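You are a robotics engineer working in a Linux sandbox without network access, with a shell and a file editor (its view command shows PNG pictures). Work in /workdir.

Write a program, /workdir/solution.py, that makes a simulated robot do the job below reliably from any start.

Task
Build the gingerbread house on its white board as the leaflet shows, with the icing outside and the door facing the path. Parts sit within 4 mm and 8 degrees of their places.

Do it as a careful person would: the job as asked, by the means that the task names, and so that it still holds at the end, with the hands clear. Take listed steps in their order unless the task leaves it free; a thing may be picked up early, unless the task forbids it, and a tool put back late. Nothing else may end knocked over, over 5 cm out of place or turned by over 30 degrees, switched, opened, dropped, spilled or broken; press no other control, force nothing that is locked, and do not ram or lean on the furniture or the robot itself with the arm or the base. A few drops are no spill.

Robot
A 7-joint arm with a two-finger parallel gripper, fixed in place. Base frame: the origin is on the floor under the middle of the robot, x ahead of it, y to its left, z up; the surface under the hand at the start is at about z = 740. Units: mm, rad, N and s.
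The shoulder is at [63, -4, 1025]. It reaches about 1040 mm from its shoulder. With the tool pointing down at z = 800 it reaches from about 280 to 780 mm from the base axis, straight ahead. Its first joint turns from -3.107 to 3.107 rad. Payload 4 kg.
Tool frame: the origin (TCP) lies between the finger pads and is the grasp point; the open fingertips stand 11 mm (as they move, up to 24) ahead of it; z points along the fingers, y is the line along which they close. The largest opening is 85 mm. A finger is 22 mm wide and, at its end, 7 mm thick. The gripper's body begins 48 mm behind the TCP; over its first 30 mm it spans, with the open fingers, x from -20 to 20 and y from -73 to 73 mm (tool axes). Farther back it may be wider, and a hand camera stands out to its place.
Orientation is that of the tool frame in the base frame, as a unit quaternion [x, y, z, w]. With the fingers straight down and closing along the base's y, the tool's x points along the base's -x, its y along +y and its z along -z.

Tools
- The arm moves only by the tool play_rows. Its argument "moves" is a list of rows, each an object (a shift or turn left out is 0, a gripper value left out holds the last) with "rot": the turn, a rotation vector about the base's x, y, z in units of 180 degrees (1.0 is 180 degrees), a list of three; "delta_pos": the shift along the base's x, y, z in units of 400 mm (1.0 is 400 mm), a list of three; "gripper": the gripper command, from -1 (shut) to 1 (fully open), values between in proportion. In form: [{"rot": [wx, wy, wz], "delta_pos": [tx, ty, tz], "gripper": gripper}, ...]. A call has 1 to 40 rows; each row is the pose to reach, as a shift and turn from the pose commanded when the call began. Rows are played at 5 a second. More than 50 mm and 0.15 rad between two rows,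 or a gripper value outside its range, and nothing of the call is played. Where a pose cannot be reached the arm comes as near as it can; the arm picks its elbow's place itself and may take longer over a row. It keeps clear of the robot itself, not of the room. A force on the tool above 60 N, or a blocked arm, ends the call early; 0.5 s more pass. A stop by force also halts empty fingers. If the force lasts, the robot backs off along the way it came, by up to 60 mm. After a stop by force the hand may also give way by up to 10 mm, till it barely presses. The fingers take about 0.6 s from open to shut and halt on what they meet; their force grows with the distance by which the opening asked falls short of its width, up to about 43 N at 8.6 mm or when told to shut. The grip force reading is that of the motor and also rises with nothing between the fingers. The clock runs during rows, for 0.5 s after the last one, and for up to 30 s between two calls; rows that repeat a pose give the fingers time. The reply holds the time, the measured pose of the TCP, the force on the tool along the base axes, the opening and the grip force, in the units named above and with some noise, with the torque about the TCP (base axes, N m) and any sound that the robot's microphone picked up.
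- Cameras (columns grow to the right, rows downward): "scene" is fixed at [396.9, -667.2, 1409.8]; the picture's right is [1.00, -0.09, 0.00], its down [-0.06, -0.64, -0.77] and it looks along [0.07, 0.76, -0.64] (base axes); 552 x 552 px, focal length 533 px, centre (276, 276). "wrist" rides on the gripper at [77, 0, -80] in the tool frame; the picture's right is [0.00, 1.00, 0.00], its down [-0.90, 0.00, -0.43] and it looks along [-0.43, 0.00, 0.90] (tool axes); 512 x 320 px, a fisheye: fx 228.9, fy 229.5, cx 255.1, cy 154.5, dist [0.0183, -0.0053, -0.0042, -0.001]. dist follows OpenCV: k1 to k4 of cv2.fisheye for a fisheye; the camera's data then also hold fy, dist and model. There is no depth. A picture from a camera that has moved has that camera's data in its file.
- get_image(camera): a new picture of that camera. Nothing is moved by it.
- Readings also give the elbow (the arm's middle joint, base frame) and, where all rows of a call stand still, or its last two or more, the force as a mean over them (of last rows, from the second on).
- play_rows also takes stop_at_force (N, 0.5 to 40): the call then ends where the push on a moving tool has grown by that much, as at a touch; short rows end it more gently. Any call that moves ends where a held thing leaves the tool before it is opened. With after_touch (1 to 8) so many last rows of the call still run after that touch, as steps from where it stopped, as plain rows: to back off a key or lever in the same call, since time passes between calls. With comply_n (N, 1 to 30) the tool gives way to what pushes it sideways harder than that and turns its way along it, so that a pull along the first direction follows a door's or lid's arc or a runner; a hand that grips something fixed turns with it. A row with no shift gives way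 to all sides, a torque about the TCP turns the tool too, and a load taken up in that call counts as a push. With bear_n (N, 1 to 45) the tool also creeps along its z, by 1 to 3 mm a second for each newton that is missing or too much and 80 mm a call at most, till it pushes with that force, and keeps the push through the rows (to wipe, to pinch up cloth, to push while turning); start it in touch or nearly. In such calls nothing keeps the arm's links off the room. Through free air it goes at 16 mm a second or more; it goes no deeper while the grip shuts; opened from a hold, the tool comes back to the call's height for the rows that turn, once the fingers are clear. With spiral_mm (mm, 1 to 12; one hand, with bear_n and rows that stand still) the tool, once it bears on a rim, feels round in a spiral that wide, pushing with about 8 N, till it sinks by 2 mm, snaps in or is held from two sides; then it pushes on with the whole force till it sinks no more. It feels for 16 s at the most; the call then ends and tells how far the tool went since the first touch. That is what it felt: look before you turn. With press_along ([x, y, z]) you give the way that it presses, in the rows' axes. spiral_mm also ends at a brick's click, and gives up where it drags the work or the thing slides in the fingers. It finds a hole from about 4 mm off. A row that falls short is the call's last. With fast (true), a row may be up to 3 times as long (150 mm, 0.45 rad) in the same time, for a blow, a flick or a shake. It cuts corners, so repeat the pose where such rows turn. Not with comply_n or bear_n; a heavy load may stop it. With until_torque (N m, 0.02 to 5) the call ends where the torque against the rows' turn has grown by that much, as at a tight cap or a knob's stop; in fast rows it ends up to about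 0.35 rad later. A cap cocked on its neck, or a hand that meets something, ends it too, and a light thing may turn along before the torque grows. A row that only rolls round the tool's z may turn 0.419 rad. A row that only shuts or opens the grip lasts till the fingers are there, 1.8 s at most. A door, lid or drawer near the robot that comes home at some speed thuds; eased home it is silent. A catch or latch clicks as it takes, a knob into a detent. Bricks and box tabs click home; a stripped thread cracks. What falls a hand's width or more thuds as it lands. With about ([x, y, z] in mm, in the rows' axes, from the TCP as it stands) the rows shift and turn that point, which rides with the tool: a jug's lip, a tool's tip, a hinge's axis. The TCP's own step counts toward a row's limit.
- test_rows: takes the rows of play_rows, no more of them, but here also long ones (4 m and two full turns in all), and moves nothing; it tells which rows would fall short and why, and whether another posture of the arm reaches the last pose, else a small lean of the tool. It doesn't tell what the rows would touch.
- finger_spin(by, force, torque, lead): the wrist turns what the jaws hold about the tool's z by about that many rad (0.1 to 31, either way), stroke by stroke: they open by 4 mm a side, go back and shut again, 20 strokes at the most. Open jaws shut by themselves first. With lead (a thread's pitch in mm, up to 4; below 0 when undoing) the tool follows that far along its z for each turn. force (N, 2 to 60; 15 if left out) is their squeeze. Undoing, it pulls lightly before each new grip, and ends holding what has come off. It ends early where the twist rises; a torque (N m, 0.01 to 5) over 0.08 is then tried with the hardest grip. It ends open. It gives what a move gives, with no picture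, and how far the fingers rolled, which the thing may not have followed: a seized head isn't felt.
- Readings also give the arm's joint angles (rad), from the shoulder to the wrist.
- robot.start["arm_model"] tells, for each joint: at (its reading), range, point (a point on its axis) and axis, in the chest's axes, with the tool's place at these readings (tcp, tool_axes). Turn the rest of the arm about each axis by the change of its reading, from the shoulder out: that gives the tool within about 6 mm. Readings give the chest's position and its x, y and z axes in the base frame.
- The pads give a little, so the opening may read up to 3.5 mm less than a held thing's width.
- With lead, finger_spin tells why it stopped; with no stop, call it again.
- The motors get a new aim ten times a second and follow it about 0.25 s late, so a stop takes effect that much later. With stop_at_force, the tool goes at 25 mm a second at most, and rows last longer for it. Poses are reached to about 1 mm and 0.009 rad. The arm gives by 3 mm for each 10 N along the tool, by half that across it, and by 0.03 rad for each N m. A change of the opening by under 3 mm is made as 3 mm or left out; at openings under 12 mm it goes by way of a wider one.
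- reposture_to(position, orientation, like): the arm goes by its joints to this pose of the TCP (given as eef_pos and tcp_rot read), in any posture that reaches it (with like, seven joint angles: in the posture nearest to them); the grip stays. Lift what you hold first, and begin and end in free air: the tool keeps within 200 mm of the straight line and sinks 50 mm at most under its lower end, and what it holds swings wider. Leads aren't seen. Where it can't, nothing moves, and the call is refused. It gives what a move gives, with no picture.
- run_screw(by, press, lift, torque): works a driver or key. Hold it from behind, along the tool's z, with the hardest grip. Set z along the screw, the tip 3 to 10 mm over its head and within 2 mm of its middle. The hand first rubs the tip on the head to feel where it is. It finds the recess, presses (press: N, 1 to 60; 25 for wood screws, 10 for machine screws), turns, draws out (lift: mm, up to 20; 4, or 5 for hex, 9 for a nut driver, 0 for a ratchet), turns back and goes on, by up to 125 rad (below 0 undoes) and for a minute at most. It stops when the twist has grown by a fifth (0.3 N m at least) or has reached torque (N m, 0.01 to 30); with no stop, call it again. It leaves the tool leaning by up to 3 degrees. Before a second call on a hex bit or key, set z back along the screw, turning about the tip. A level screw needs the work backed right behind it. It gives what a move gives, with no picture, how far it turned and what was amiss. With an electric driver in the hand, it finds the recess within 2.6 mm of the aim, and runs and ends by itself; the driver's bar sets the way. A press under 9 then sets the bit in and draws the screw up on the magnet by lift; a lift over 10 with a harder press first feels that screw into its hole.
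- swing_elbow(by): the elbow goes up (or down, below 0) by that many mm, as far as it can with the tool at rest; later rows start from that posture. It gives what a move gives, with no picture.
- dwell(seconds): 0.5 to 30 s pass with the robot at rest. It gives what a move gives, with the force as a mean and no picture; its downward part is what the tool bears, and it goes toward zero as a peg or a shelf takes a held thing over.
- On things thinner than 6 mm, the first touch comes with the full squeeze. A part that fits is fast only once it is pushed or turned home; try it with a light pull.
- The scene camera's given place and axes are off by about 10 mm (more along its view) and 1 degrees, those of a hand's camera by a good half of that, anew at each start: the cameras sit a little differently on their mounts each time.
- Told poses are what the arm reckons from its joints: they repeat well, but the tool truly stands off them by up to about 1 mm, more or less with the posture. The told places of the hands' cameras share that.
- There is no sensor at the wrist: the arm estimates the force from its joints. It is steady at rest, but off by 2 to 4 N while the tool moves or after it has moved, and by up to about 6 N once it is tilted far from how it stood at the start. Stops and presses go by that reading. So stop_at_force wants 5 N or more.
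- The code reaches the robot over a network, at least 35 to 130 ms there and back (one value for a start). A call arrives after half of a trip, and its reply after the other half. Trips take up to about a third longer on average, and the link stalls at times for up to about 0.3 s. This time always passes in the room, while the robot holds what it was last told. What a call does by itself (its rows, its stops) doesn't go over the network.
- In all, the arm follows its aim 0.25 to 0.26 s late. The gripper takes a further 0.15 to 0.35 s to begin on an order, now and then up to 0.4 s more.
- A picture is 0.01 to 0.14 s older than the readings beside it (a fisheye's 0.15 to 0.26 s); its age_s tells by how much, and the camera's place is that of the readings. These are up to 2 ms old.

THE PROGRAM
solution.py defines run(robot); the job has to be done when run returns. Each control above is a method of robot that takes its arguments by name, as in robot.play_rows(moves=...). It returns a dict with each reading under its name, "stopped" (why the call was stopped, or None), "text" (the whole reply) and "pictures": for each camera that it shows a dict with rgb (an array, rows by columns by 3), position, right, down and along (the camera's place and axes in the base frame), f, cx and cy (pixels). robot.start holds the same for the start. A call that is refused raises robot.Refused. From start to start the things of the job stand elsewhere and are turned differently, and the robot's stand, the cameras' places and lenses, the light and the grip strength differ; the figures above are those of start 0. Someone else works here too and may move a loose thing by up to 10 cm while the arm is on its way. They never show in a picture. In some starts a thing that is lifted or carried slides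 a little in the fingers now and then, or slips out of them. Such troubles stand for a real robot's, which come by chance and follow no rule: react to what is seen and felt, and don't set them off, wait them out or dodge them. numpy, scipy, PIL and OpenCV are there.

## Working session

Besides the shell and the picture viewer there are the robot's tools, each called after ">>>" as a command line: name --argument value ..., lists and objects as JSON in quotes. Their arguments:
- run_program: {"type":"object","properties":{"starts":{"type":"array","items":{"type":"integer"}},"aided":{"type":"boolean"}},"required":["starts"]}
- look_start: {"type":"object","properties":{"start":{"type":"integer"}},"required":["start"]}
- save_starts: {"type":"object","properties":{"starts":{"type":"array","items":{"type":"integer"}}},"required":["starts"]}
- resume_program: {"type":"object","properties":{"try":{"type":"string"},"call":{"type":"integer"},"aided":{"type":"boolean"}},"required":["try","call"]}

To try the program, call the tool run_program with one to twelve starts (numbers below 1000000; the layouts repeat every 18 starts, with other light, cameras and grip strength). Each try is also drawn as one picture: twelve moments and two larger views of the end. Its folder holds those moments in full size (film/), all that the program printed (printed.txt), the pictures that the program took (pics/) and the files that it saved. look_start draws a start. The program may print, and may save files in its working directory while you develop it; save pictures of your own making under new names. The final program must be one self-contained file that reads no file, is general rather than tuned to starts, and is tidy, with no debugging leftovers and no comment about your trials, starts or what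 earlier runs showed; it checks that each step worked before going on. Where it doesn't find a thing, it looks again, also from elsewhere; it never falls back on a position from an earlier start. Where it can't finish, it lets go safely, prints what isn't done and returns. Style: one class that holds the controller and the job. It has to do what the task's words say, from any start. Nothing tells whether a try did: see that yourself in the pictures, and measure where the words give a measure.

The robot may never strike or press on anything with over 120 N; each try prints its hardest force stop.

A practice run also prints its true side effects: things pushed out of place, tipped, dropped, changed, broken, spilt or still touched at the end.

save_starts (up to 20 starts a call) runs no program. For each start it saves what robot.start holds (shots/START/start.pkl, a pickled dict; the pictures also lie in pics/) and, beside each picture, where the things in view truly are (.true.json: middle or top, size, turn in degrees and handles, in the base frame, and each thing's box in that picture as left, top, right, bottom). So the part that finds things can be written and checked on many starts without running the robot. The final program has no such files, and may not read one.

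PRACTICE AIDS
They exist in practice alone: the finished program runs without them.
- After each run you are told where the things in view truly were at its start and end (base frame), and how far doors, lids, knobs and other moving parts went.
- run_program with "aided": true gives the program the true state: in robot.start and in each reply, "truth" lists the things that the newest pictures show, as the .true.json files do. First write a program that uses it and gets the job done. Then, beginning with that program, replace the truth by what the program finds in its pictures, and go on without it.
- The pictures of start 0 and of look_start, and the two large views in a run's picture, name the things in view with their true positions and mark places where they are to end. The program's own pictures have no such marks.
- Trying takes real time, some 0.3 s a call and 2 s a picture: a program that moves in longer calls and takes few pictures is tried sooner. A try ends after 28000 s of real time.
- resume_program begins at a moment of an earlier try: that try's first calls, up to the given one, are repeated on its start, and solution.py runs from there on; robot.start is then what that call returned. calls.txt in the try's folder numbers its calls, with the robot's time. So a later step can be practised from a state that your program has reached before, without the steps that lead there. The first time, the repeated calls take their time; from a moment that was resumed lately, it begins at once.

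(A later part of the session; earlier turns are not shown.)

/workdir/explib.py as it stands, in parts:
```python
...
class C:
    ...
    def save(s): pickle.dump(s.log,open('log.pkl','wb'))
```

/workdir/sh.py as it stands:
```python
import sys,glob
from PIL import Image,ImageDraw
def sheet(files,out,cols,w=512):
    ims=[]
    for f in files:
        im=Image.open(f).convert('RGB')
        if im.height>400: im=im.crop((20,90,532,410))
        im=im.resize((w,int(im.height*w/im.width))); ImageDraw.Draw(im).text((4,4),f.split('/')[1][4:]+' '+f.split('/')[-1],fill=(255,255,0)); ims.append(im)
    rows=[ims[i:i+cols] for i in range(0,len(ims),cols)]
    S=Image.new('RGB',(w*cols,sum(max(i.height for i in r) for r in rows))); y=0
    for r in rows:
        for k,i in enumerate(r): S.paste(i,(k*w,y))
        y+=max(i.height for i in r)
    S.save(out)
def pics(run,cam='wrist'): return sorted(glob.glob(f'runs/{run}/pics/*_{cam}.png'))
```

>>> run_program --starts '[134,135,136,137,138,139,140,141,142,143,144,145]'

```text
start 134: the program ran to its end; ended at 1299 s after 509 calls; force stops 0; side effects: none; picture: runs/067_start134/film.png
truly, at the start (base frame, mm): slotted house board middle [617.0, 65.0, 750.0], turned 82.0 degrees; gingerbread window gable middle [727.0, 317.0, 807.0], turned -101.0 degrees; gingerbread door gable middle [668.0, 328.0, 807.0], turned -101.0 degrees; gingerbread wall middle [609.0, 340.0, 783.0], turned -101.0 degrees; gingerbread roof middle [679.0, -262.0, 768.0], turned -82.0 degrees; gingerbread fir tree middle [499.0, 404.0, 784.0], turned -101.0 degrees; peppermint stick middle [755.0, -191.0, 781.0], turned -82.0 degrees; gingerbread wall middle [550.0, 351.0, 783.0], turned -101.0 degrees; gingerbread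 roof middle [535.0, -261.0, 768.0], turned -28.0 degrees; gingerbread fir tree middle [484.0, 321.0, 784.0], turned -101.0 degrees; peppermint stick middle [771.0, -310.0, 781.0], turned -82.0 degrees; gingerbread chimney middle [775.0, -76.0, 767.0], turned 118.0 degrees; wall rack middle [609.0, 340.0, 748.0], turned -101.0 degrees
truly, at the end (base frame, mm): slotted house board middle [617.0, 65.0, 750.0], turned 82.0 degrees; gingerbread window gable middle [546.0, 75.0, 811.0], turned -98.0 degrees; gingerbread door gable middle [652.0, 59.0, 811.0], turned 81.0 degrees; gingerbread wall middle [591.0, 16.0, 787.0], turned -9.0 degrees; gingerbread roof middle [605.0, 109.0, 851.0], turned 172.0 degrees; gingerbread fir tree middle [657.0, -42.0, 788.0], turned 81.0 degrees; peppermint stick middle [691.0, 17.0, 785.0], turned 142.0 degrees; gingerbread roof middle [593.0, 25.0, 851.0], turned -8.0 degrees; gingerbread fir tree middle [686.0, 155.0, 788.0], turned -98.0 degrees; peppermint stick middle [701.0, 89.0, 785.0], turned 22.0 degrees; gingerbread chimney middle [599.0, 67.0, 882.0], turned 82.0 degrees; leaflet middle [957.0, 73.0, 873.0], turned -86.0 degrees; wall rack middle [609.0, 340.0, 748.0], turned -101.0 degrees; roof rack middle [639.0, -268.0, 748.0], turned -82.0 degrees
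The house is built.

start 135: the program ran to its end; ended at 930 s after 442 calls; force stops 0; side effects: none; picture: runs/067_start135/film.png
truly, at the start (base frame, mm): slotted house board middle [659.0, 48.0, 750.0], turned -13.0 degrees; gingerbread window gable middle [731.0, 280.0, 807.0], turned -90.0 degrees; gingerbread door gable middle [671.0, 280.0, 807.0], turned -90.0 degrees; gingerbread wall middle [611.0, 280.0, 783.0], turned -90.0 degrees; gingerbread roof middle [653.0, -213.0, 768.0], turned -93.0 degrees; gingerbread fir tree middle [491.0, 323.0, 784.0], turned -90.0 degrees; peppermint stick middle [741.0, -157.0, 781.0], turned -93.0 degrees; gingerbread wall middle [551.0, 281.0, 783.0], turned -90.0 degrees; gingerbread roof middle [510.0, -240.0, 768.0], turned 86.0 degrees; gingerbread fir tree middle [491.0, 239.0, 784.0], turned -90.0 degrees; peppermint stick middle [735.0, -277.0, 781.0], turned -93.0 degrees; gingerbread chimney middle [885.0, -223.0, 767.0], turned -138.0 degrees; wall rack middle [611.0, 280.0, 748.0], turned -90.0 degrees
truly, at the end (base frame, mm): slotted house board middle [659.0, 48.0, 750.0], turned -13.0 degrees; gingerbread window gable middle [675.0, 118.0, 811.0], turned 167.0 degrees; gingerbread door gable middle [652.0, 14.0, 811.0], turned -13.0 degrees; gingerbread roof middle [623.0, 76.0, 851.0], turned -103.0 degrees; gingerbread fir tree middle [745.0, -27.0, 788.0], turned -12.0 degrees; peppermint stick middle [677.0, -38.0, 785.0], turned -42.0 degrees; gingerbread wall middle [613.0, 77.0, 787.0], turned -103.0 degrees; gingerbread roof middle [705.0, 57.0, 851.0], turned 77.0 degrees; gingerbread fir tree middle [551.0, 16.0, 788.0], turned -12.0 degrees; peppermint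 stick middle [607.0, -21.0, 785.0], turned -12.0 degrees; gingerbread chimney middle [664.0, 66.0, 882.0], turned -13.0 degrees; wall rack middle [611.0, 280.0, 748.0], turned -90.0 degrees; leaflet middle [956.0, 96.0, 873.0], turned -89.0 degrees; roof rack middle [614.0, -211.0, 748.0], turned -93.0 degrees
The house is built.

start 136: the program ran to its end; ended at 760 s after 348 calls; force stops 0; side effects: none; picture: runs/067_start136/film.png
truly, at the start (base frame, mm): slotted house board middle [534.0, 77.0, 750.0], turned -5.0 degrees; gingerbread window gable middle [674.0, 384.0, 807.0], turned -101.0 degrees; gingerbread door gable middle [615.0, 396.0, 807.0], turned -101.0 degrees; gingerbread wall middle [556.0, 407.0, 783.0], turned -101.0 degrees; gingerbread roof middle [594.0, -193.0, 768.0], turned -91.0 degrees; gingerbread fir tree middle [447.0, 472.0, 784.0], turned -101.0 degrees; peppermint stick middle [680.0, -134.0, 781.0], turned -91.0 degrees; gingerbread wall middle [498.0, 419.0, 783.0], turned -101.0 degrees; gingerbread roof middle [444.0, -196.0, 768.0], turned -26.0 degrees; gingerbread fir tree middle [430.0, 390.0, 784.0], turned -101.0 degrees; peppermint stick middle [678.0, -254.0, 781.0], turned -91.0 degrees; gingerbread chimney middle [749.0, -77.0, 767.0], turned -95.0 degrees; roof rack middle [554.0, -192.0, 748.0], turned -91.0 degrees
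truly, at the end (base frame, mm): slotted house board middle [534.0, 77.0, 750.0], turned -5.0 degrees; gingerbread window gable middle [540.0, 148.0, 811.0], turned 175.0 degrees; gingerbread door gable middle [532.0, 42.0, 811.0], turned -5.0 degrees; gingerbread wall middle [484.0, 100.0, 787.0], turned -95.0 degrees; gingerbread roof middle [494.0, 99.0, 851.0], turned -95.0 degrees; gingerbread fir tree middle [431.0, 30.0, 788.0], turned -5.0 degrees; peppermint stick middle [563.0, -5.0, 785.0], turned -65.0 degrees; gingerbread roof middle [578.0, 92.0, 851.0], turned 85.0 degrees; gingerbread fir tree middle [628.0, 14.0, 788.0], turned -5.0 degrees; peppermint stick middle [491.0, 0.0, 785.0], turned -65.0 degrees; gingerbread chimney middle [536.0, 96.0, 882.0], turned -5.0 degrees; roof rack middle [554.0, -192.0, 748.0], turned -91.0 degrees
The house is built.

start 137: the program ran to its end; ended at 751 s after 350 calls; force stops 0; side effects: none; picture: runs/067_start137/film.png
truly, at the start (base frame, mm): slotted house board middle [509.0, 105.0, 750.0], turned 105.0 degrees; gingerbread window gable middle [633.0, 403.0, 807.0], turned -95.0 degrees; gingerbread door gable middle [573.0, 408.0, 807.0], turned -95.0 degrees; gingerbread wall middle [513.0, 413.0, 783.0], turned -95.0 degrees; gingerbread roof middle [523.0, -257.0, 768.0], turned -81.0 degrees; gingerbread fir tree middle [398.0, 466.0, 784.0], turned -95.0 degrees; peppermint stick middle [612.0, -122.0, 781.0], turned -83.0 degrees; gingerbread wall middle [454.0, 419.0, 783.0], turned -95.0 degrees; gingerbread roof middle [391.0, -254.0, 768.0], turned -55.0 degrees; gingerbread fir tree middle [390.0, 382.0, 784.0], turned -95.0 degrees; peppermint stick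 middle [628.0, -241.0, 781.0], turned -83.0 degrees; gingerbread chimney middle [702.0, -145.0, 767.0], turned 5.0 degrees; roof rack middle [496.0, -197.0, 748.0], turned -83.0 degrees
truly, at the end (base frame, mm): slotted house board middle [509.0, 105.0, 750.0], turned 105.0 degrees; gingerbread window gable middle [440.0, 86.0, 811.0], turned -75.0 degrees; gingerbread door gable middle [543.0, 113.0, 811.0], turned 105.0 degrees; gingerbread roof middle [481.0, 141.0, 851.0], turned -165.0 degrees; gingerbread fir tree middle [537.0, 215.0, 788.0], turned 106.0 degrees; peppermint stick middle [576.0, 160.0, 785.0], turned -46.0 degrees; gingerbread wall middle [479.0, 150.0, 787.0], turned -165.0 degrees; gingerbread roof middle [502.0, 59.0, 851.0], turned 15.0 degrees; gingerbread fir tree middle [587.0, 23.0, 788.0], turned 106.0 degrees; peppermint stick middle [595.0, 90.0, 785.0], turned -46.0 degrees; gingerbread chimney middle [491.0, 100.0, 882.0], turned 105.0 degrees; leaflet middle [829.0, 201.0, 873.0], turned -95.0 degrees; wall rack middle [513.0, 413.0, 748.0], turned -95.0 degrees; roof rack middle [496.0, -197.0, 748.0], turned -83.0 degrees
The house is built.

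start 138: the program ran to its end; ended at 820 s after 371 calls; force stops 0; side effects: none; picture: runs/067_start138/film.png
truly, at the start (base frame, mm): slotted house board middle [682.0, 125.0, 750.0], turned 166.0 degrees; gingerbread window gable middle [703.0, 445.0, 807.0], turned -84.0 degrees; gingerbread door gable middle [644.0, 438.0, 807.0], turned -84.0 degrees; gingerbread wall middle [584.0, 432.0, 783.0], turned -84.0 degrees; gingerbread roof middle [663.0, -124.0, 768.0], turned -87.0 degrees; gingerbread fir tree middle [460.0, 460.0, 784.0], turned -84.0 degrees; peppermint stick middle [745.0, -60.0, 781.0], turned -87.0 degrees; gingerbread wall middle [524.0, 425.0, 783.0], turned -84.0 degrees; gingerbread roof middle [538.0, -131.0, 768.0], turned -87.0 degrees; gingerbread fir tree middle [469.0, 377.0, 784.0], turned -84.0 degrees; peppermint stick middle [751.0, -180.0, 781.0], turned -87.0 degrees; gingerbread chimney middle [832.0, -93.0, 767.0], turned 15.0 degrees; wall rack middle [584.0, 432.0, 748.0], turned -84.0 degrees; roof rack middle [623.0, -126.0, 748.0], turned -87.0 degrees
truly, at the end (base frame, mm): slotted house board middle [682.0, 125.0, 750.0], turned 166.0 degrees; gingerbread window gable middle [665.0, 55.0, 811.0], turned -14.0 degrees; gingerbread door gable middle [691.0, 159.0, 811.0], turned 166.0 degrees; gingerbread roof middle [637.0, 117.0, 851.0], turned -104.0 degrees; gingerbread fir tree middle [791.0, 154.0, 788.0], turned 166.0 degrees; peppermint stick middle [736.0, 194.0, 785.0], turned -73.0 degrees; gingerbread wall middle [627.0, 120.0, 787.0], turned -104.0 degrees; gingerbread roof middle [719.0, 97.0, 851.0], turned 76.0 degrees; gingerbread fir tree middle [599.0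, 201.0, 788.0], turned 166.0 degrees; peppermint stick middle [666.0, 211.0, 785.0], turned -134.0 degrees; gingerbread chimney middle [678.0, 108.0, 882.0], turned -14.0 degrees; wall rack middle [551.0, 414.0, 748.0], turned -102.0 degrees; leaflet middle [949.0, 190.0, 873.0], turned -91.0 degrees
The house is built.

start 139: the program ran to its end; ended at 759 s after 353 calls; force stops 0; side effects: none; picture: runs/067_start139/film.png
truly, at the start (base frame, mm): slotted house board middle [586.0, 123.0, 750.0], turned -9.0 degrees; gingerbread window gable middle [594.0, 368.0, 807.0], turned -88.0 degrees; gingerbread door gable middle [534.0, 366.0, 807.0], turned -88.0 degrees; gingerbread wall middle [474.0, 364.0, 783.0], turned -88.0 degrees; gingerbread roof middle [561.0, -144.0, 768.0], turned -98.0 degrees; gingerbread fir tree middle [353.0, 402.0, 784.0], turned -88.0 degrees; peppermint stick middle [653.0, -95.0, 781.0], turned -98.0 degrees; gingerbread wall middle [414.0, 362.0, 783.0], turned -88.0 degrees; gingerbread roof middle [420.0, -112.0, 768.0], turned 6.0 degrees; gingerbread fir tree middle [356.0, 318.0, 784.0], turned -88.0 degrees; peppermint stick middle [637.0, -214.0, 781.0], turned -98.0 degrees; gingerbread chimney middle [766.0, -171.0, 767.0], turned 125.0 degrees; wall rack middle [474.0, 364.0, 748.0], turned -88.0 degrees
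truly, at the end (base frame, mm): slotted house board middle [586.0, 123.0, 750.0], turned -9.0 degrees; gingerbread window gable middle [597.0, 193.0, 811.0], turned 171.0 degrees; gingerbread door gable middle [580.0, 88.0, 811.0], turned -9.0 degrees; gingerbread roof middle [547.0, 147.0, 851.0], turned -99.0 degrees; gingerbread fir tree middle [675.0, 53.0, 788.0], turned -10.0 degrees; peppermint stick middle [608.0, 38.0, 785.0], turned -99.0 degrees; gingerbread wall middle [538.0, 149.0, 787.0], turned -100.0 degrees; gingerbread roof middle [631.0, 134.0, 851.0], turned 81.0 degrees; gingerbread fir tree middle [480.0, 84.0, 788.0], turned -9.0 degrees; peppermint stick middle [537.0, 50.0, 785.0], turned -70.0 degrees; gingerbread chimney middle [589.0, 140.0, 882.0], turned 171.0 degrees; roof rack middle [521.0, -139.0, 748.0], turned -98.0 degrees; leaflet middle [854.0, 109.0, 873.0], turned -92.0 degrees
The house is built.

start 140: the program ran to its end; ended at 929 s after 396 calls; force stops 0; side effects: none; picture: runs/067_start140/film.png
truly, at the start (base frame, mm): slotted house board middle [532.0, -1.0, 750.0], turned 87.0 degrees; gingerbread window gable middle [658.0, 320.0, 807.0], turned -78.0 degrees; gingerbread door gable middle [599.0, 307.0, 807.0], turned -78.0 degrees; gingerbread wall middle [540.0, 294.0, 783.0], turned -78.0 degrees; gingerbread roof middle [581.0, -307.0, 768.0], turned -78.0 degrees; gingerbread fir tree middle [414.0, 309.0, 784.0], turned -78.0 degrees; peppermint stick middle [651.0, -231.0, 781.0], turned -78.0 degrees; gingerbread wall middle [482.0, 281.0, 783.0], turned -78.0 degrees; gingerbread roof middle [443.0, -339.0, 768.0], turned -166.0 degrees; gingerbread fir tree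 middle [432.0, 227.0, 784.0], turned -78.0 degrees; peppermint stick middle [677.0, -348.0, 781.0], turned -78.0 degrees; gingerbread chimney middle [693.0, -148.0, 767.0], turned -53.0 degrees; wall rack middle [540.0, 294.0, 748.0], turned -78.0 degrees
truly, at the end (base frame, mm): slotted house board middle [532.0, -1.0, 750.0], turned 87.0 degrees; gingerbread window gable middle [461.0, 2.0, 811.0], turned -93.0 degrees; gingerbread door gable middle [567.0, -4.0, 811.0], turned 87.0 degrees; gingerbread wall middle [512.0, -52.0, 787.0], turned -3.0 degrees; gingerbread roof middle [512.0, -43.0, 851.0], turned -3.0 degrees; gingerbread fir tree middle [592.0, 95.0, 788.0], turned 88.0 degrees; peppermint stick middle [611.0, -42.0, 785.0], turned -62.0 degrees; gingerbread roof middle [516.0, 41.0, 851.0], turned 177.0 degrees; gingerbread fir tree middle [582.0, -104.0, 788.0], turned 87.0 degrees; peppermint stick middle [614.0, 31.0, 785.0], turned 87.0 degrees; gingerbread chimney middle [514.0, -1.0, 882.0], turned -93.0 degrees; roof rack middle [542.0, -316.0, 748.0], turned -78.0 degrees; leaflet middle [867.0, -15.0, 873.0], turned -98.0 degrees
The house is built.

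start 141: the program ran to its end; ended at 839 s after 365 calls; force stops 0; side effects: none; picture: runs/067_start141/film.png
truly, at the start (base frame, mm): slotted house board middle [654.0, -10.0, 750.0], turned -3.0 degrees; gingerbread window gable middle [714.0, 239.0, 807.0], turned -117.0 degrees; gingerbread door gable middle [661.0, 266.0, 807.0], turned -117.0 degrees; gingerbread wall middle [607.0, 292.0, 783.0], turned -117.0 degrees; gingerbread roof middle [655.0, -230.0, 768.0], turned -91.0 degrees; gingerbread fir tree middle [519.0, 384.0, 784.0], turned -117.0 degrees; peppermint stick middle [741.0, -172.0, 781.0], turned -91.0 degrees; gingerbread wall middle [553.0, 319.0, 783.0], turned -117.0 degrees; gingerbread roof middle [498.0, -293.0, 768.0], turned 55.0 degrees; gingerbread fir tree middle [481.0, 309.0, 784.0], turned -117.0 degrees; peppermint stick middle [738.0, -292.0, 781.0], turned -91.0 degrees; gingerbread chimney middle [833.0, -188.0, 767.0], turned 59.0 degrees; wall rack middle [607.0, 292.0, 748.0], turned -117.0 degrees
truly, at the end (base frame, mm): slotted house board middle [654.0, -10.0, 750.0], turned -3.0 degrees; gingerbread window gable middle [659.0, 62.0, 811.0], turned 177.0 degrees; gingerbread door gable middle [652.0, -45.0, 811.0], turned -4.0 degrees; gingerbread wall middle [604.0, 11.0, 787.0], turned -93.0 degrees; gingerbread roof middle [613.0, 12.0, 851.0], turned -94.0 degrees; gingerbread fir tree middle [750.0, -70.0, 788.0], turned -4.0 degrees; gingerbread roof middle [697.0, 6.0, 851.0], turned 86.0 degrees; gingerbread fir tree middle [553.0, -59.0, 788.0], turned -4.0 degrees; gingerbread chimney middle [655.0, 9.0, 882.0], turned -4.0 degrees; wall rack middle [607.0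, 292.0, 748.0], turned -117.0 degrees; roof rack middle [615.0, -229.0, 748.0], turned -91.0 degrees; leaflet middle [950.0, 70.0, 873.0], turned -90.0 degrees
The house is built.

start 142: the program ran to its end; ended at 910 s after 406 calls; force stops 0; side effects: none; picture: runs/067_start142/film.png
truly, at the start (base frame, mm): slotted house board middle [636.0, -6.0, 750.0], turned -165.0 degrees; gingerbread window gable middle [732.0, 344.0, 807.0], turned -80.0 degrees; gingerbread door gable middle [672.0, 334.0, 807.0], turned -80.0 degrees; gingerbread wall middle [613.0, 324.0, 783.0], turned -80.0 degrees; gingerbread roof middle [648.0, -261.0, 768.0], turned -79.0 degrees; gingerbread fir tree middle [488.0, 345.0, 784.0], turned -80.0 degrees; peppermint stick middle [721.0, -186.0, 781.0], turned -79.0 degrees; gingerbread wall middle [554.0, 314.0, 783.0], turned -80.0 degrees; gingerbread roof middle [526.0, -369.0, 768.0], turned -31.0 degrees; gingerbread fir tree middle [502.0, 262.0, 784.0], turned -80.0 degrees; peppermint stick middle [743.0, -304.0, 781.0], turned -79.0 degrees; gingerbread chimney middle [822.0, -210.0, 767.0], turned 117.0 degrees; roof rack middle [609.0, -269.0, 748.0], turned -79.0 degrees
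truly, at the end (base frame, mm): slotted house board middle [636.0, -6.0, 750.0], turned -165.0 degrees; gingerbread window gable middle [655.0, -74.0, 811.0], turned 15.0 degrees; gingerbread door gable middle [627.0, 29.0, 811.0], turned -165.0 degrees; gingerbread wall middle [590.0, -36.0, 787.0], turned -75.0 degrees; gingerbread roof middle [600.0, -34.0, 851.0], turned -75.0 degrees; gingerbread fir tree middle [526.0, 21.0, 788.0], turned -165.0 degrees; peppermint stick middle [580.0, 62.0, 785.0], turned -45.0 degrees; gingerbread wall middle [690.0, -10.0, 787.0], turned 105.0 degrees; gingerbread roof middle [682.0, -12.0, 851.0], turned 105.0 degrees; gingerbread fir tree middle [717.0, 73.0, 788.0], turned -165.0 degrees; peppermint stick middle [650.0, 81.0, 785.0], turned -135.0 degrees; gingerbread chimney middle [641.0, -24.0, 882.0], turned -165.0 degrees; leaflet middle [954.0, 41.0, 873.0], turned -92.0 degrees; wall rack middle [579.0, 307.0, 748.0], turned -88.0 degrees; roof rack middle [609.0, -269.0, 748.0], turned -79.0 degrees
The house is built.

start 143: the program ran to its end; ended at 777 s after 356 calls; force stops 0; side effects: none; picture: runs/067_start143/film.png
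truly, at the start (base frame, mm): slotted house board middle [602.0, 110.0, 750.0], turned -107.0 degrees; gingerbread window gable middle [740.0, 375.0, 807.0], turned -90.0 degrees; gingerbread door gable middle [680.0, 375.0, 807.0], turned -90.0 degrees; gingerbread wall middle [620.0, 375.0, 783.0], turned -90.0 degrees; gingerbread roof middle [616.0, -282.0, 766.0], turned 76.0 degrees; gingerbread fir tree middle [500.0, 417.0, 784.0], turned -90.0 degrees; peppermint stick middle [705.0, -124.0, 781.0], turned -91.0 degrees; gingerbread wall middle [560.0, 375.0, 783.0], turned -90.0 degrees; gingerbread roof middle [463.0, -252.0, 768.0], turned -152.0 degrees; gingerbread fir tree middle [500.0, 333.0, 784.0], turned -90.0 degrees; peppermint stick middle [702.0, -244.0, 781.0], turned -91.0 degrees; gingerbread chimney middle [789.0, -42.0, 767.0], turned 155.0 degrees; roof rack middle [579.0, -180.0, 748.0], turned -91.0 degrees
truly, at the end (base frame, mm): slotted house board middle [602.0, 110.0, 750.0], turned -107.0 degrees; gingerbread window gable middle [671.0, 89.0, 811.0], turned 73.0 degrees; gingerbread door gable middle [569.0, 120.0, 811.0], turned -107.0 degrees; gingerbread wall middle [635.0, 154.0, 787.0], turned 164.0 degrees; gingerbread roof middle [632.0, 145.0, 851.0], turned 163.0 degrees; gingerbread fir tree middle [579.0, 220.0, 788.0], turned -107.0 degrees; peppermint stick middle [537.0, 168.0, 785.0], turned -47.0 degrees; gingerbread roof middle [608.0, 64.0, 851.0], turned -17.0 degrees; gingerbread fir tree middle [521.0, 31.0, 788.0], turned -107.0 degrees; peppermint stick middle [515.0, 99.0, 785.0], turned -31.0 degrees; gingerbread chimney middle [620.0, 104.0, 882.0], turned -107.0 degrees; wall rack middle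 [620.0, 375.0, 748.0], turned -90.0 degrees
The house is built.

start 144: the program ran to its end; ended at 821 s after 354 calls; force stops 0; side effects: none; picture: runs/067_start144/film.png
truly, at the start (base frame, mm): slotted house board middle [532.0, 155.0, 750.0], turned 55.0 degrees; gingerbread window gable middle [602.0, 445.0, 807.0], turned -86.0 degrees; gingerbread door gable middle [542.0, 442.0, 807.0], turned -86.0 degrees; gingerbread wall middle [482.0, 438.0, 783.0], turned -86.0 degrees; gingerbread roof middle [564.0, -139.0, 768.0], turned -77.0 degrees; gingerbread fir tree middle [360.0, 472.0, 784.0], turned -86.0 degrees; peppermint stick middle [634.0, -62.0, 781.0], turned -77.0 degrees; gingerbread wall middle [422.0, 434.0, 783.0], turned -86.0 degrees; gingerbread roof middle [426.0, -261.0, 768.0], turned -138.0 degrees; gingerbread fir tree middle [365.0, 388.0, 784.0], turned -86.0 degrees; peppermint stick middle [661.0, -179.0, 781.0], turned -77.0 degrees; gingerbread chimney middle [749.0, -99.0, 767.0], turned -90.0 degrees; roof rack middle [525.0, -148.0, 748.0], turned -77.0 degrees
truly, at the end (base frame, mm): slotted house board middle [532.0, 155.0, 750.0], turned 55.0 degrees; gingerbread window gable middle [473.0, 195.0, 811.0], turned -125.0 degrees; gingerbread door gable middle [561.0, 134.0, 811.0], turned 55.0 degrees; gingerbread roof middle [541.0, 199.0, 851.0], turned 145.0 degrees; gingerbread fir tree middle [521.0, 43.0, 788.0], turned 55.0 degrees; peppermint stick middle [577.0, 79.0, 785.0], turned -56.0 degrees; gingerbread roof middle [493.0, 130.0, 851.0], turned -35.0 degrees; gingerbread fir tree middle [634.0, 205.0, 788.0], turned 55.0 degrees; peppermint stick middle [618.0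, 139.0, 785.0], turned -43.0 degrees; gingerbread chimney middle [517.0, 165.0, 882.0], turned -125.0 degrees; roof rack middle [525.0, -148.0, 748.0], turned -77.0 degrees; leaflet middle [843.0, 197.0, 873.0], turned -80.0 degrees
The house is built.

start 145: the program ran to its end; ended at 847 s after 361 calls; force stops 0; side effects: none; picture: runs/067_start145/film.png
truly, at the start (base frame, mm): slotted house board middle [508.0, 170.0, 750.0], turned 103.0 degrees; gingerbread window gable middle [663.0, 454.0, 807.0], turned -84.0 degrees; gingerbread door gable middle [603.0, 448.0, 807.0], turned -84.0 degrees; gingerbread wall middle [544.0, 441.0, 783.0], turned -84.0 degrees; gingerbread roof middle [584.0, -200.0, 768.0], turned 86.0 degrees; gingerbread fir tree middle [420.0, 471.0, 784.0], turned -84.0 degrees; peppermint stick middle [669.0, -60.0, 781.0], turned -87.0 degrees; gingerbread wall middle [484.0, 435.0, 783.0], turned -84.0 degrees; gingerbread roof middle [439.0, -169.0, 768.0], turned -165.0 degrees; gingerbread fir tree middle [429.0, 387.0, 784.0], turned -84.0 degrees; peppermint stick middle [675.0, -180.0, 781.0], turned -87.0 degrees; gingerbread chimney middle [815.0, -86.0, 767.0], turned -42.0 degrees; roof rack middle [547.0, -127.0, 748.0], turned -87.0 degrees
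truly, at the end (base frame, mm): slotted house board middle [508.0, 170.0, 750.0], turned 103.0 degrees; gingerbread window gable middle [439.0, 153.0, 811.0], turned -77.0 degrees; gingerbread door gable middle [542.0, 178.0, 811.0], turned 103.0 degrees; gingerbread roof middle [501.0, 125.0, 851.0], turned 13.0 degrees; gingerbread fir tree middle [539.0, 278.0, 788.0], turned 103.0 degrees; peppermint stick middle [594.0, 153.0, 785.0], turned -77.0 degrees; gingerbread wall middle [479.0, 216.0, 787.0], turned -167.0 degrees; gingerbread roof middle [481.0, 207.0, 851.0], turned -167.0 degrees; gingerbread fir tree middle [584.0, 86.0, 788.0], turned 103.0 degrees; peppermint stick middle [578.0, 223.0, 785.0], turned -47.0 degrees; gingerbread chimney middle [491.0, 166.0, 882.0], turned -77.0 degrees; wall rack middle [544.0, 441.0, 748.0], turned -84.0 degrees; leaflet middle [891.0, 215.0, 873.0], turned -86.0 degrees; roof rack middle [547.0, -127.0, 748.0], turned -87.0 degrees
The house is built.
```

```bash
cd /workdir; cat > endsheet.py <<'EOF'
import sys,glob
from PIL import Image,ImageDraw
run,a,b=sys.argv[1],int(sys.argv[2]),int(sys.argv[3])
S=Image.new('RGB',(1600,((b-a+2)//2+1)//2*0+((b-a+1+2)//3)*266))
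for k,s in enumerate(range(a,b+1)):
    w=sorted(glob.glob(f'runs/{run}_start{s}/pics/*_wrist.png'))[-1]
    c=sorted(glob.glob(f'runs/{run}_start{s}/pics/*_scene.png'))[-1]
    im=Image.open(w).convert('RGB').crop((136,30,376,270)).resize((266,266),Image.LANCZOS); ImageDraw.Draw(im).text((4,4),str(s),fill=(255,0,255))
    S.paste(im,(k%3*533,k//3*266))
    S.paste(Image.open(c).convert('RGB').crop((130,140,400,410)).resize((266,266),Image.LANCZOS),(k%3*533+266,k//3*266))
S.save('v/b.png')
EOF
python endsheet.py 067 134 145
```

```text
(no output)
```

View /workdir/v/b.png

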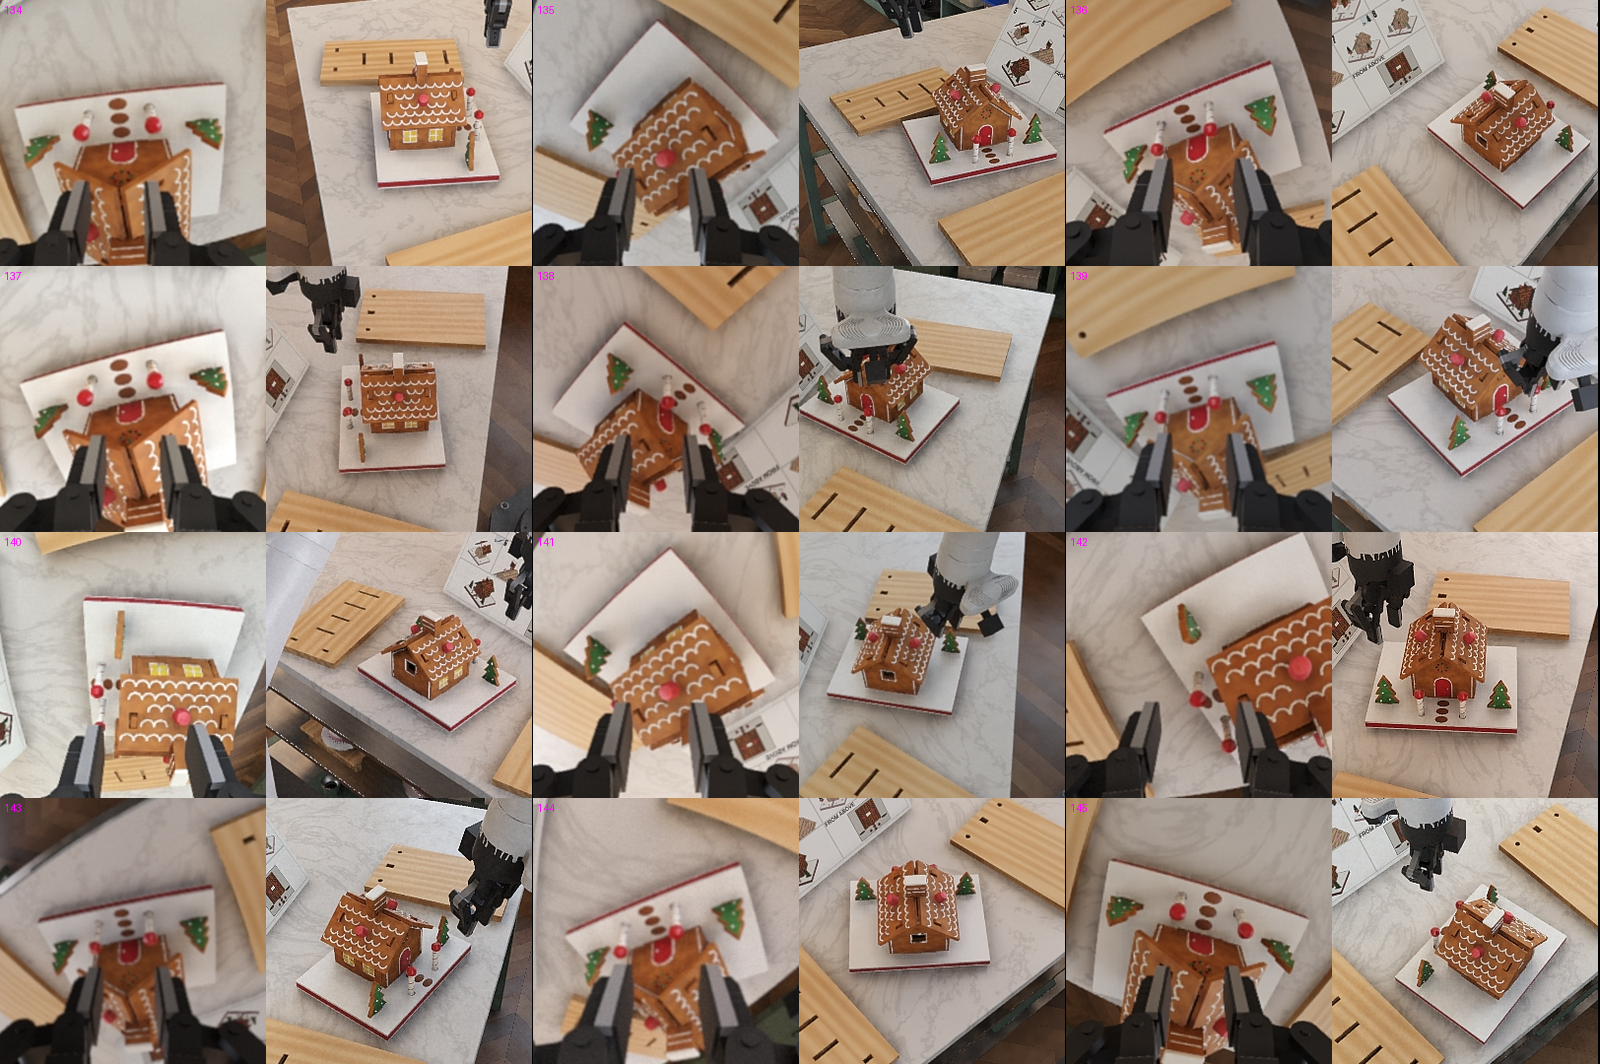

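View /workdir/runs/067_start134/film.png

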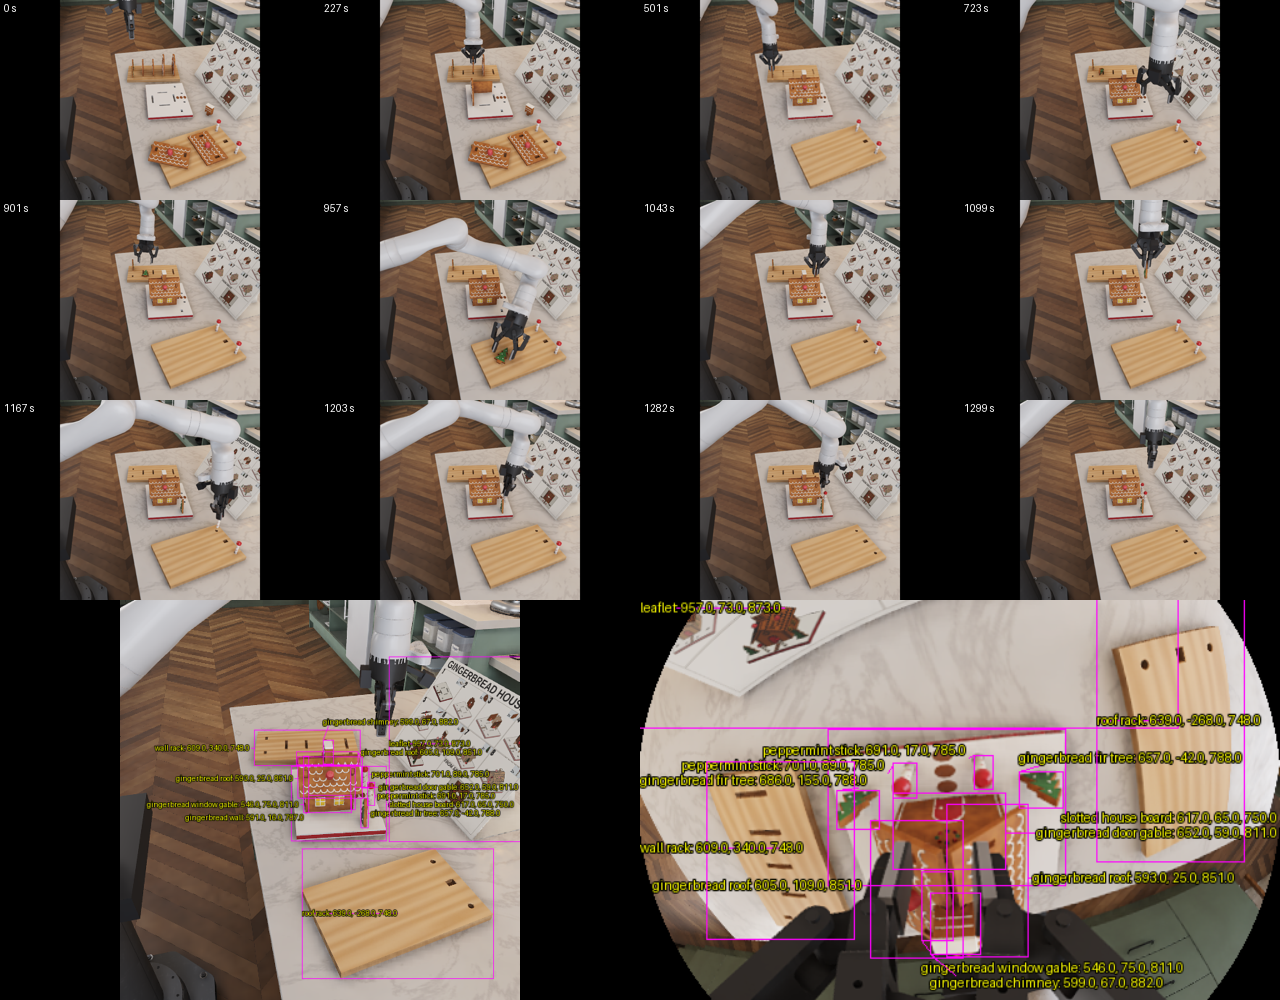

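```bash
cd /workdir; python -c "
from sh import *
a=pics('067_start141'); b=pics('067_start134')
sheet([a[-9],a[-3],a[-2],b[-2],b[-1],pics('067_start137')[-1]],'v/a.png',3,560)"; for s in $(seq 134 145); do echo $s $(tail -1 runs/067_start$s/calls.txt); done
```

```text
134 509 1299.2 s get_image
135 442 929.9 s get_image
136 348 759.6 s get_image
137 350 750.5 s get_image
138 371 819.6 s get_image
139 353 758.5 s get_image
140 396 928.5 s get_image
141 365 839.4 s get_image
142 406 909.6 s get_image
143 356 777.3 s get_image
144 354 821.4 s get_image
145 361 846.5 s get_image
```

View /workdir/v/a.png

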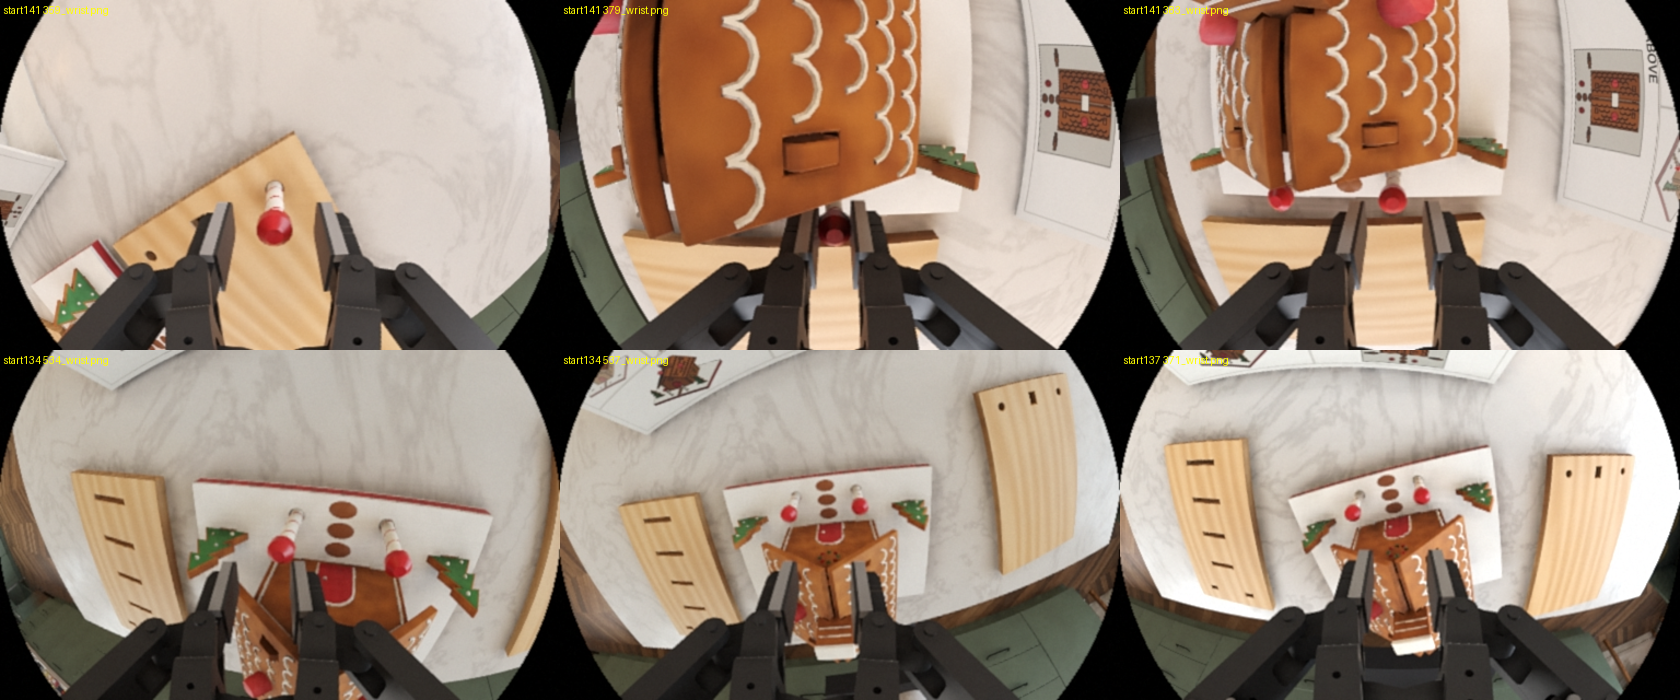

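```bash
cd /workdir; python - <<'EOF'
from PIL import Image,ImageDraw
import glob,re
# every scene picture of the longer runs, thinned, to see where parts lay
for s in (135,140,142):
    fs=sorted(glob.glob(f'runs/067_start{s}/pics/*_wrist.png'))
    print(s,len(fs))
    S=Image.new('RGB',(1664,((len(fs)+12)//13)*100))
    for k,f in enumerate(fs):
        im=Image.open(f).convert('RGB').crop((76,20,436,300)).resize((128,100)); ImageDraw.Draw(im).text((2,2),f.split('/')[-1][:3],fill=(255,0,255))
        S.paste(im,(k%13*128,k//13*100))
    S.save(f'v/s{s}.png')
EOF
cmp solution.py runs/067_start134/solution.py && echo same; grep -nE "open\(|pickle|json|truth|self\.say|import os|/workdir|start [0-9]|TODO|debug" solution.py; grep -n "print(" solution.py; grep -n "^class \|^import\|^from" solution.py; grep -n "#" solution.py; python - <<'EOF'
import ast,re
src=open('/workdir/solution.py').read(); t=ast.parse(src)
names=[n.name for n in ast.walk(t) if isinstance(n,ast.FunctionDef)]
print('unused defs',[n for n in names if len(re.findall(r'\b'+n+r'\b',src))<2])
for f in ast.walk(t):
    if isinstance(f,ast.FunctionDef):
        st={n.id for n in ast.walk(f) if isinstance(n,ast.Name) and isinstance(n.ctx,ast.Store)}
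        ld={n.id for n in ast.walk(f) if isinstance(n,ast.Name) and isinstance(n.ctx,ast.Load)}
        if st-ld-{'_'}: print(f.name,st-ld)
top=[n.id for s in t.body if isinstance(s,ast.Assign) for n in ast.walk(s) if isinstance(n,ast.Name) and isinstance(n.ctx,ast.Store)]
print('unused consts',[n for n in top if len(re.findall(r'\b'+n+r'\b',src))<2])
EOF
```

```text
135 131
140 120
142 124
same
1786:            print(f"Stopped: {reason}.")
1788:        print("Not done: " + ", ".join(self.undone()) + "." if self.undone() else "The house is built.")
2:import contextlib
3:import functools
4:import itertools
5:from types import SimpleNamespace
7:import cv2
8:import numpy as np
9:from scipy.ndimage import gaussian_filter1d
10:from scipy.spatial import ConvexHull
11:from scipy.spatial.transform import Rotation
468:class HouseBuilder:
424:# The leaflet's steps: the part, its places on the board, and the side step that keeps it off its neighbours.
433:# How each kind of part is handled, in mm and degrees.
434:# pivots: grasp points (x, z, price); yaws: ways of gripping; turns: ways of sitting in its place;
435:# gap, grip: the opening before and while it is held; depth: of the fingertips beyond the grasp point;
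436:# foot: how deep it goes in; hover: how high the hand waits over it; spare: how far it may slide in the fingers;
437:# play, slack: spreads of its pose in a slot and in the fingers; upsets: wrong poses that it can rest in;
438:# rims: grasps for when it lies (y, z, axis to close along, width, depth, price);
439:# edges: where a finger may get under it; stands, lies: how it can be set down loose.
496:    # The model of the table
575:    # Seeing
1124:    # Moving
1240:    # Planning
1432:    # Handling
1703:    # The job
unused defs ['run', '__init__']
unused consts []
```

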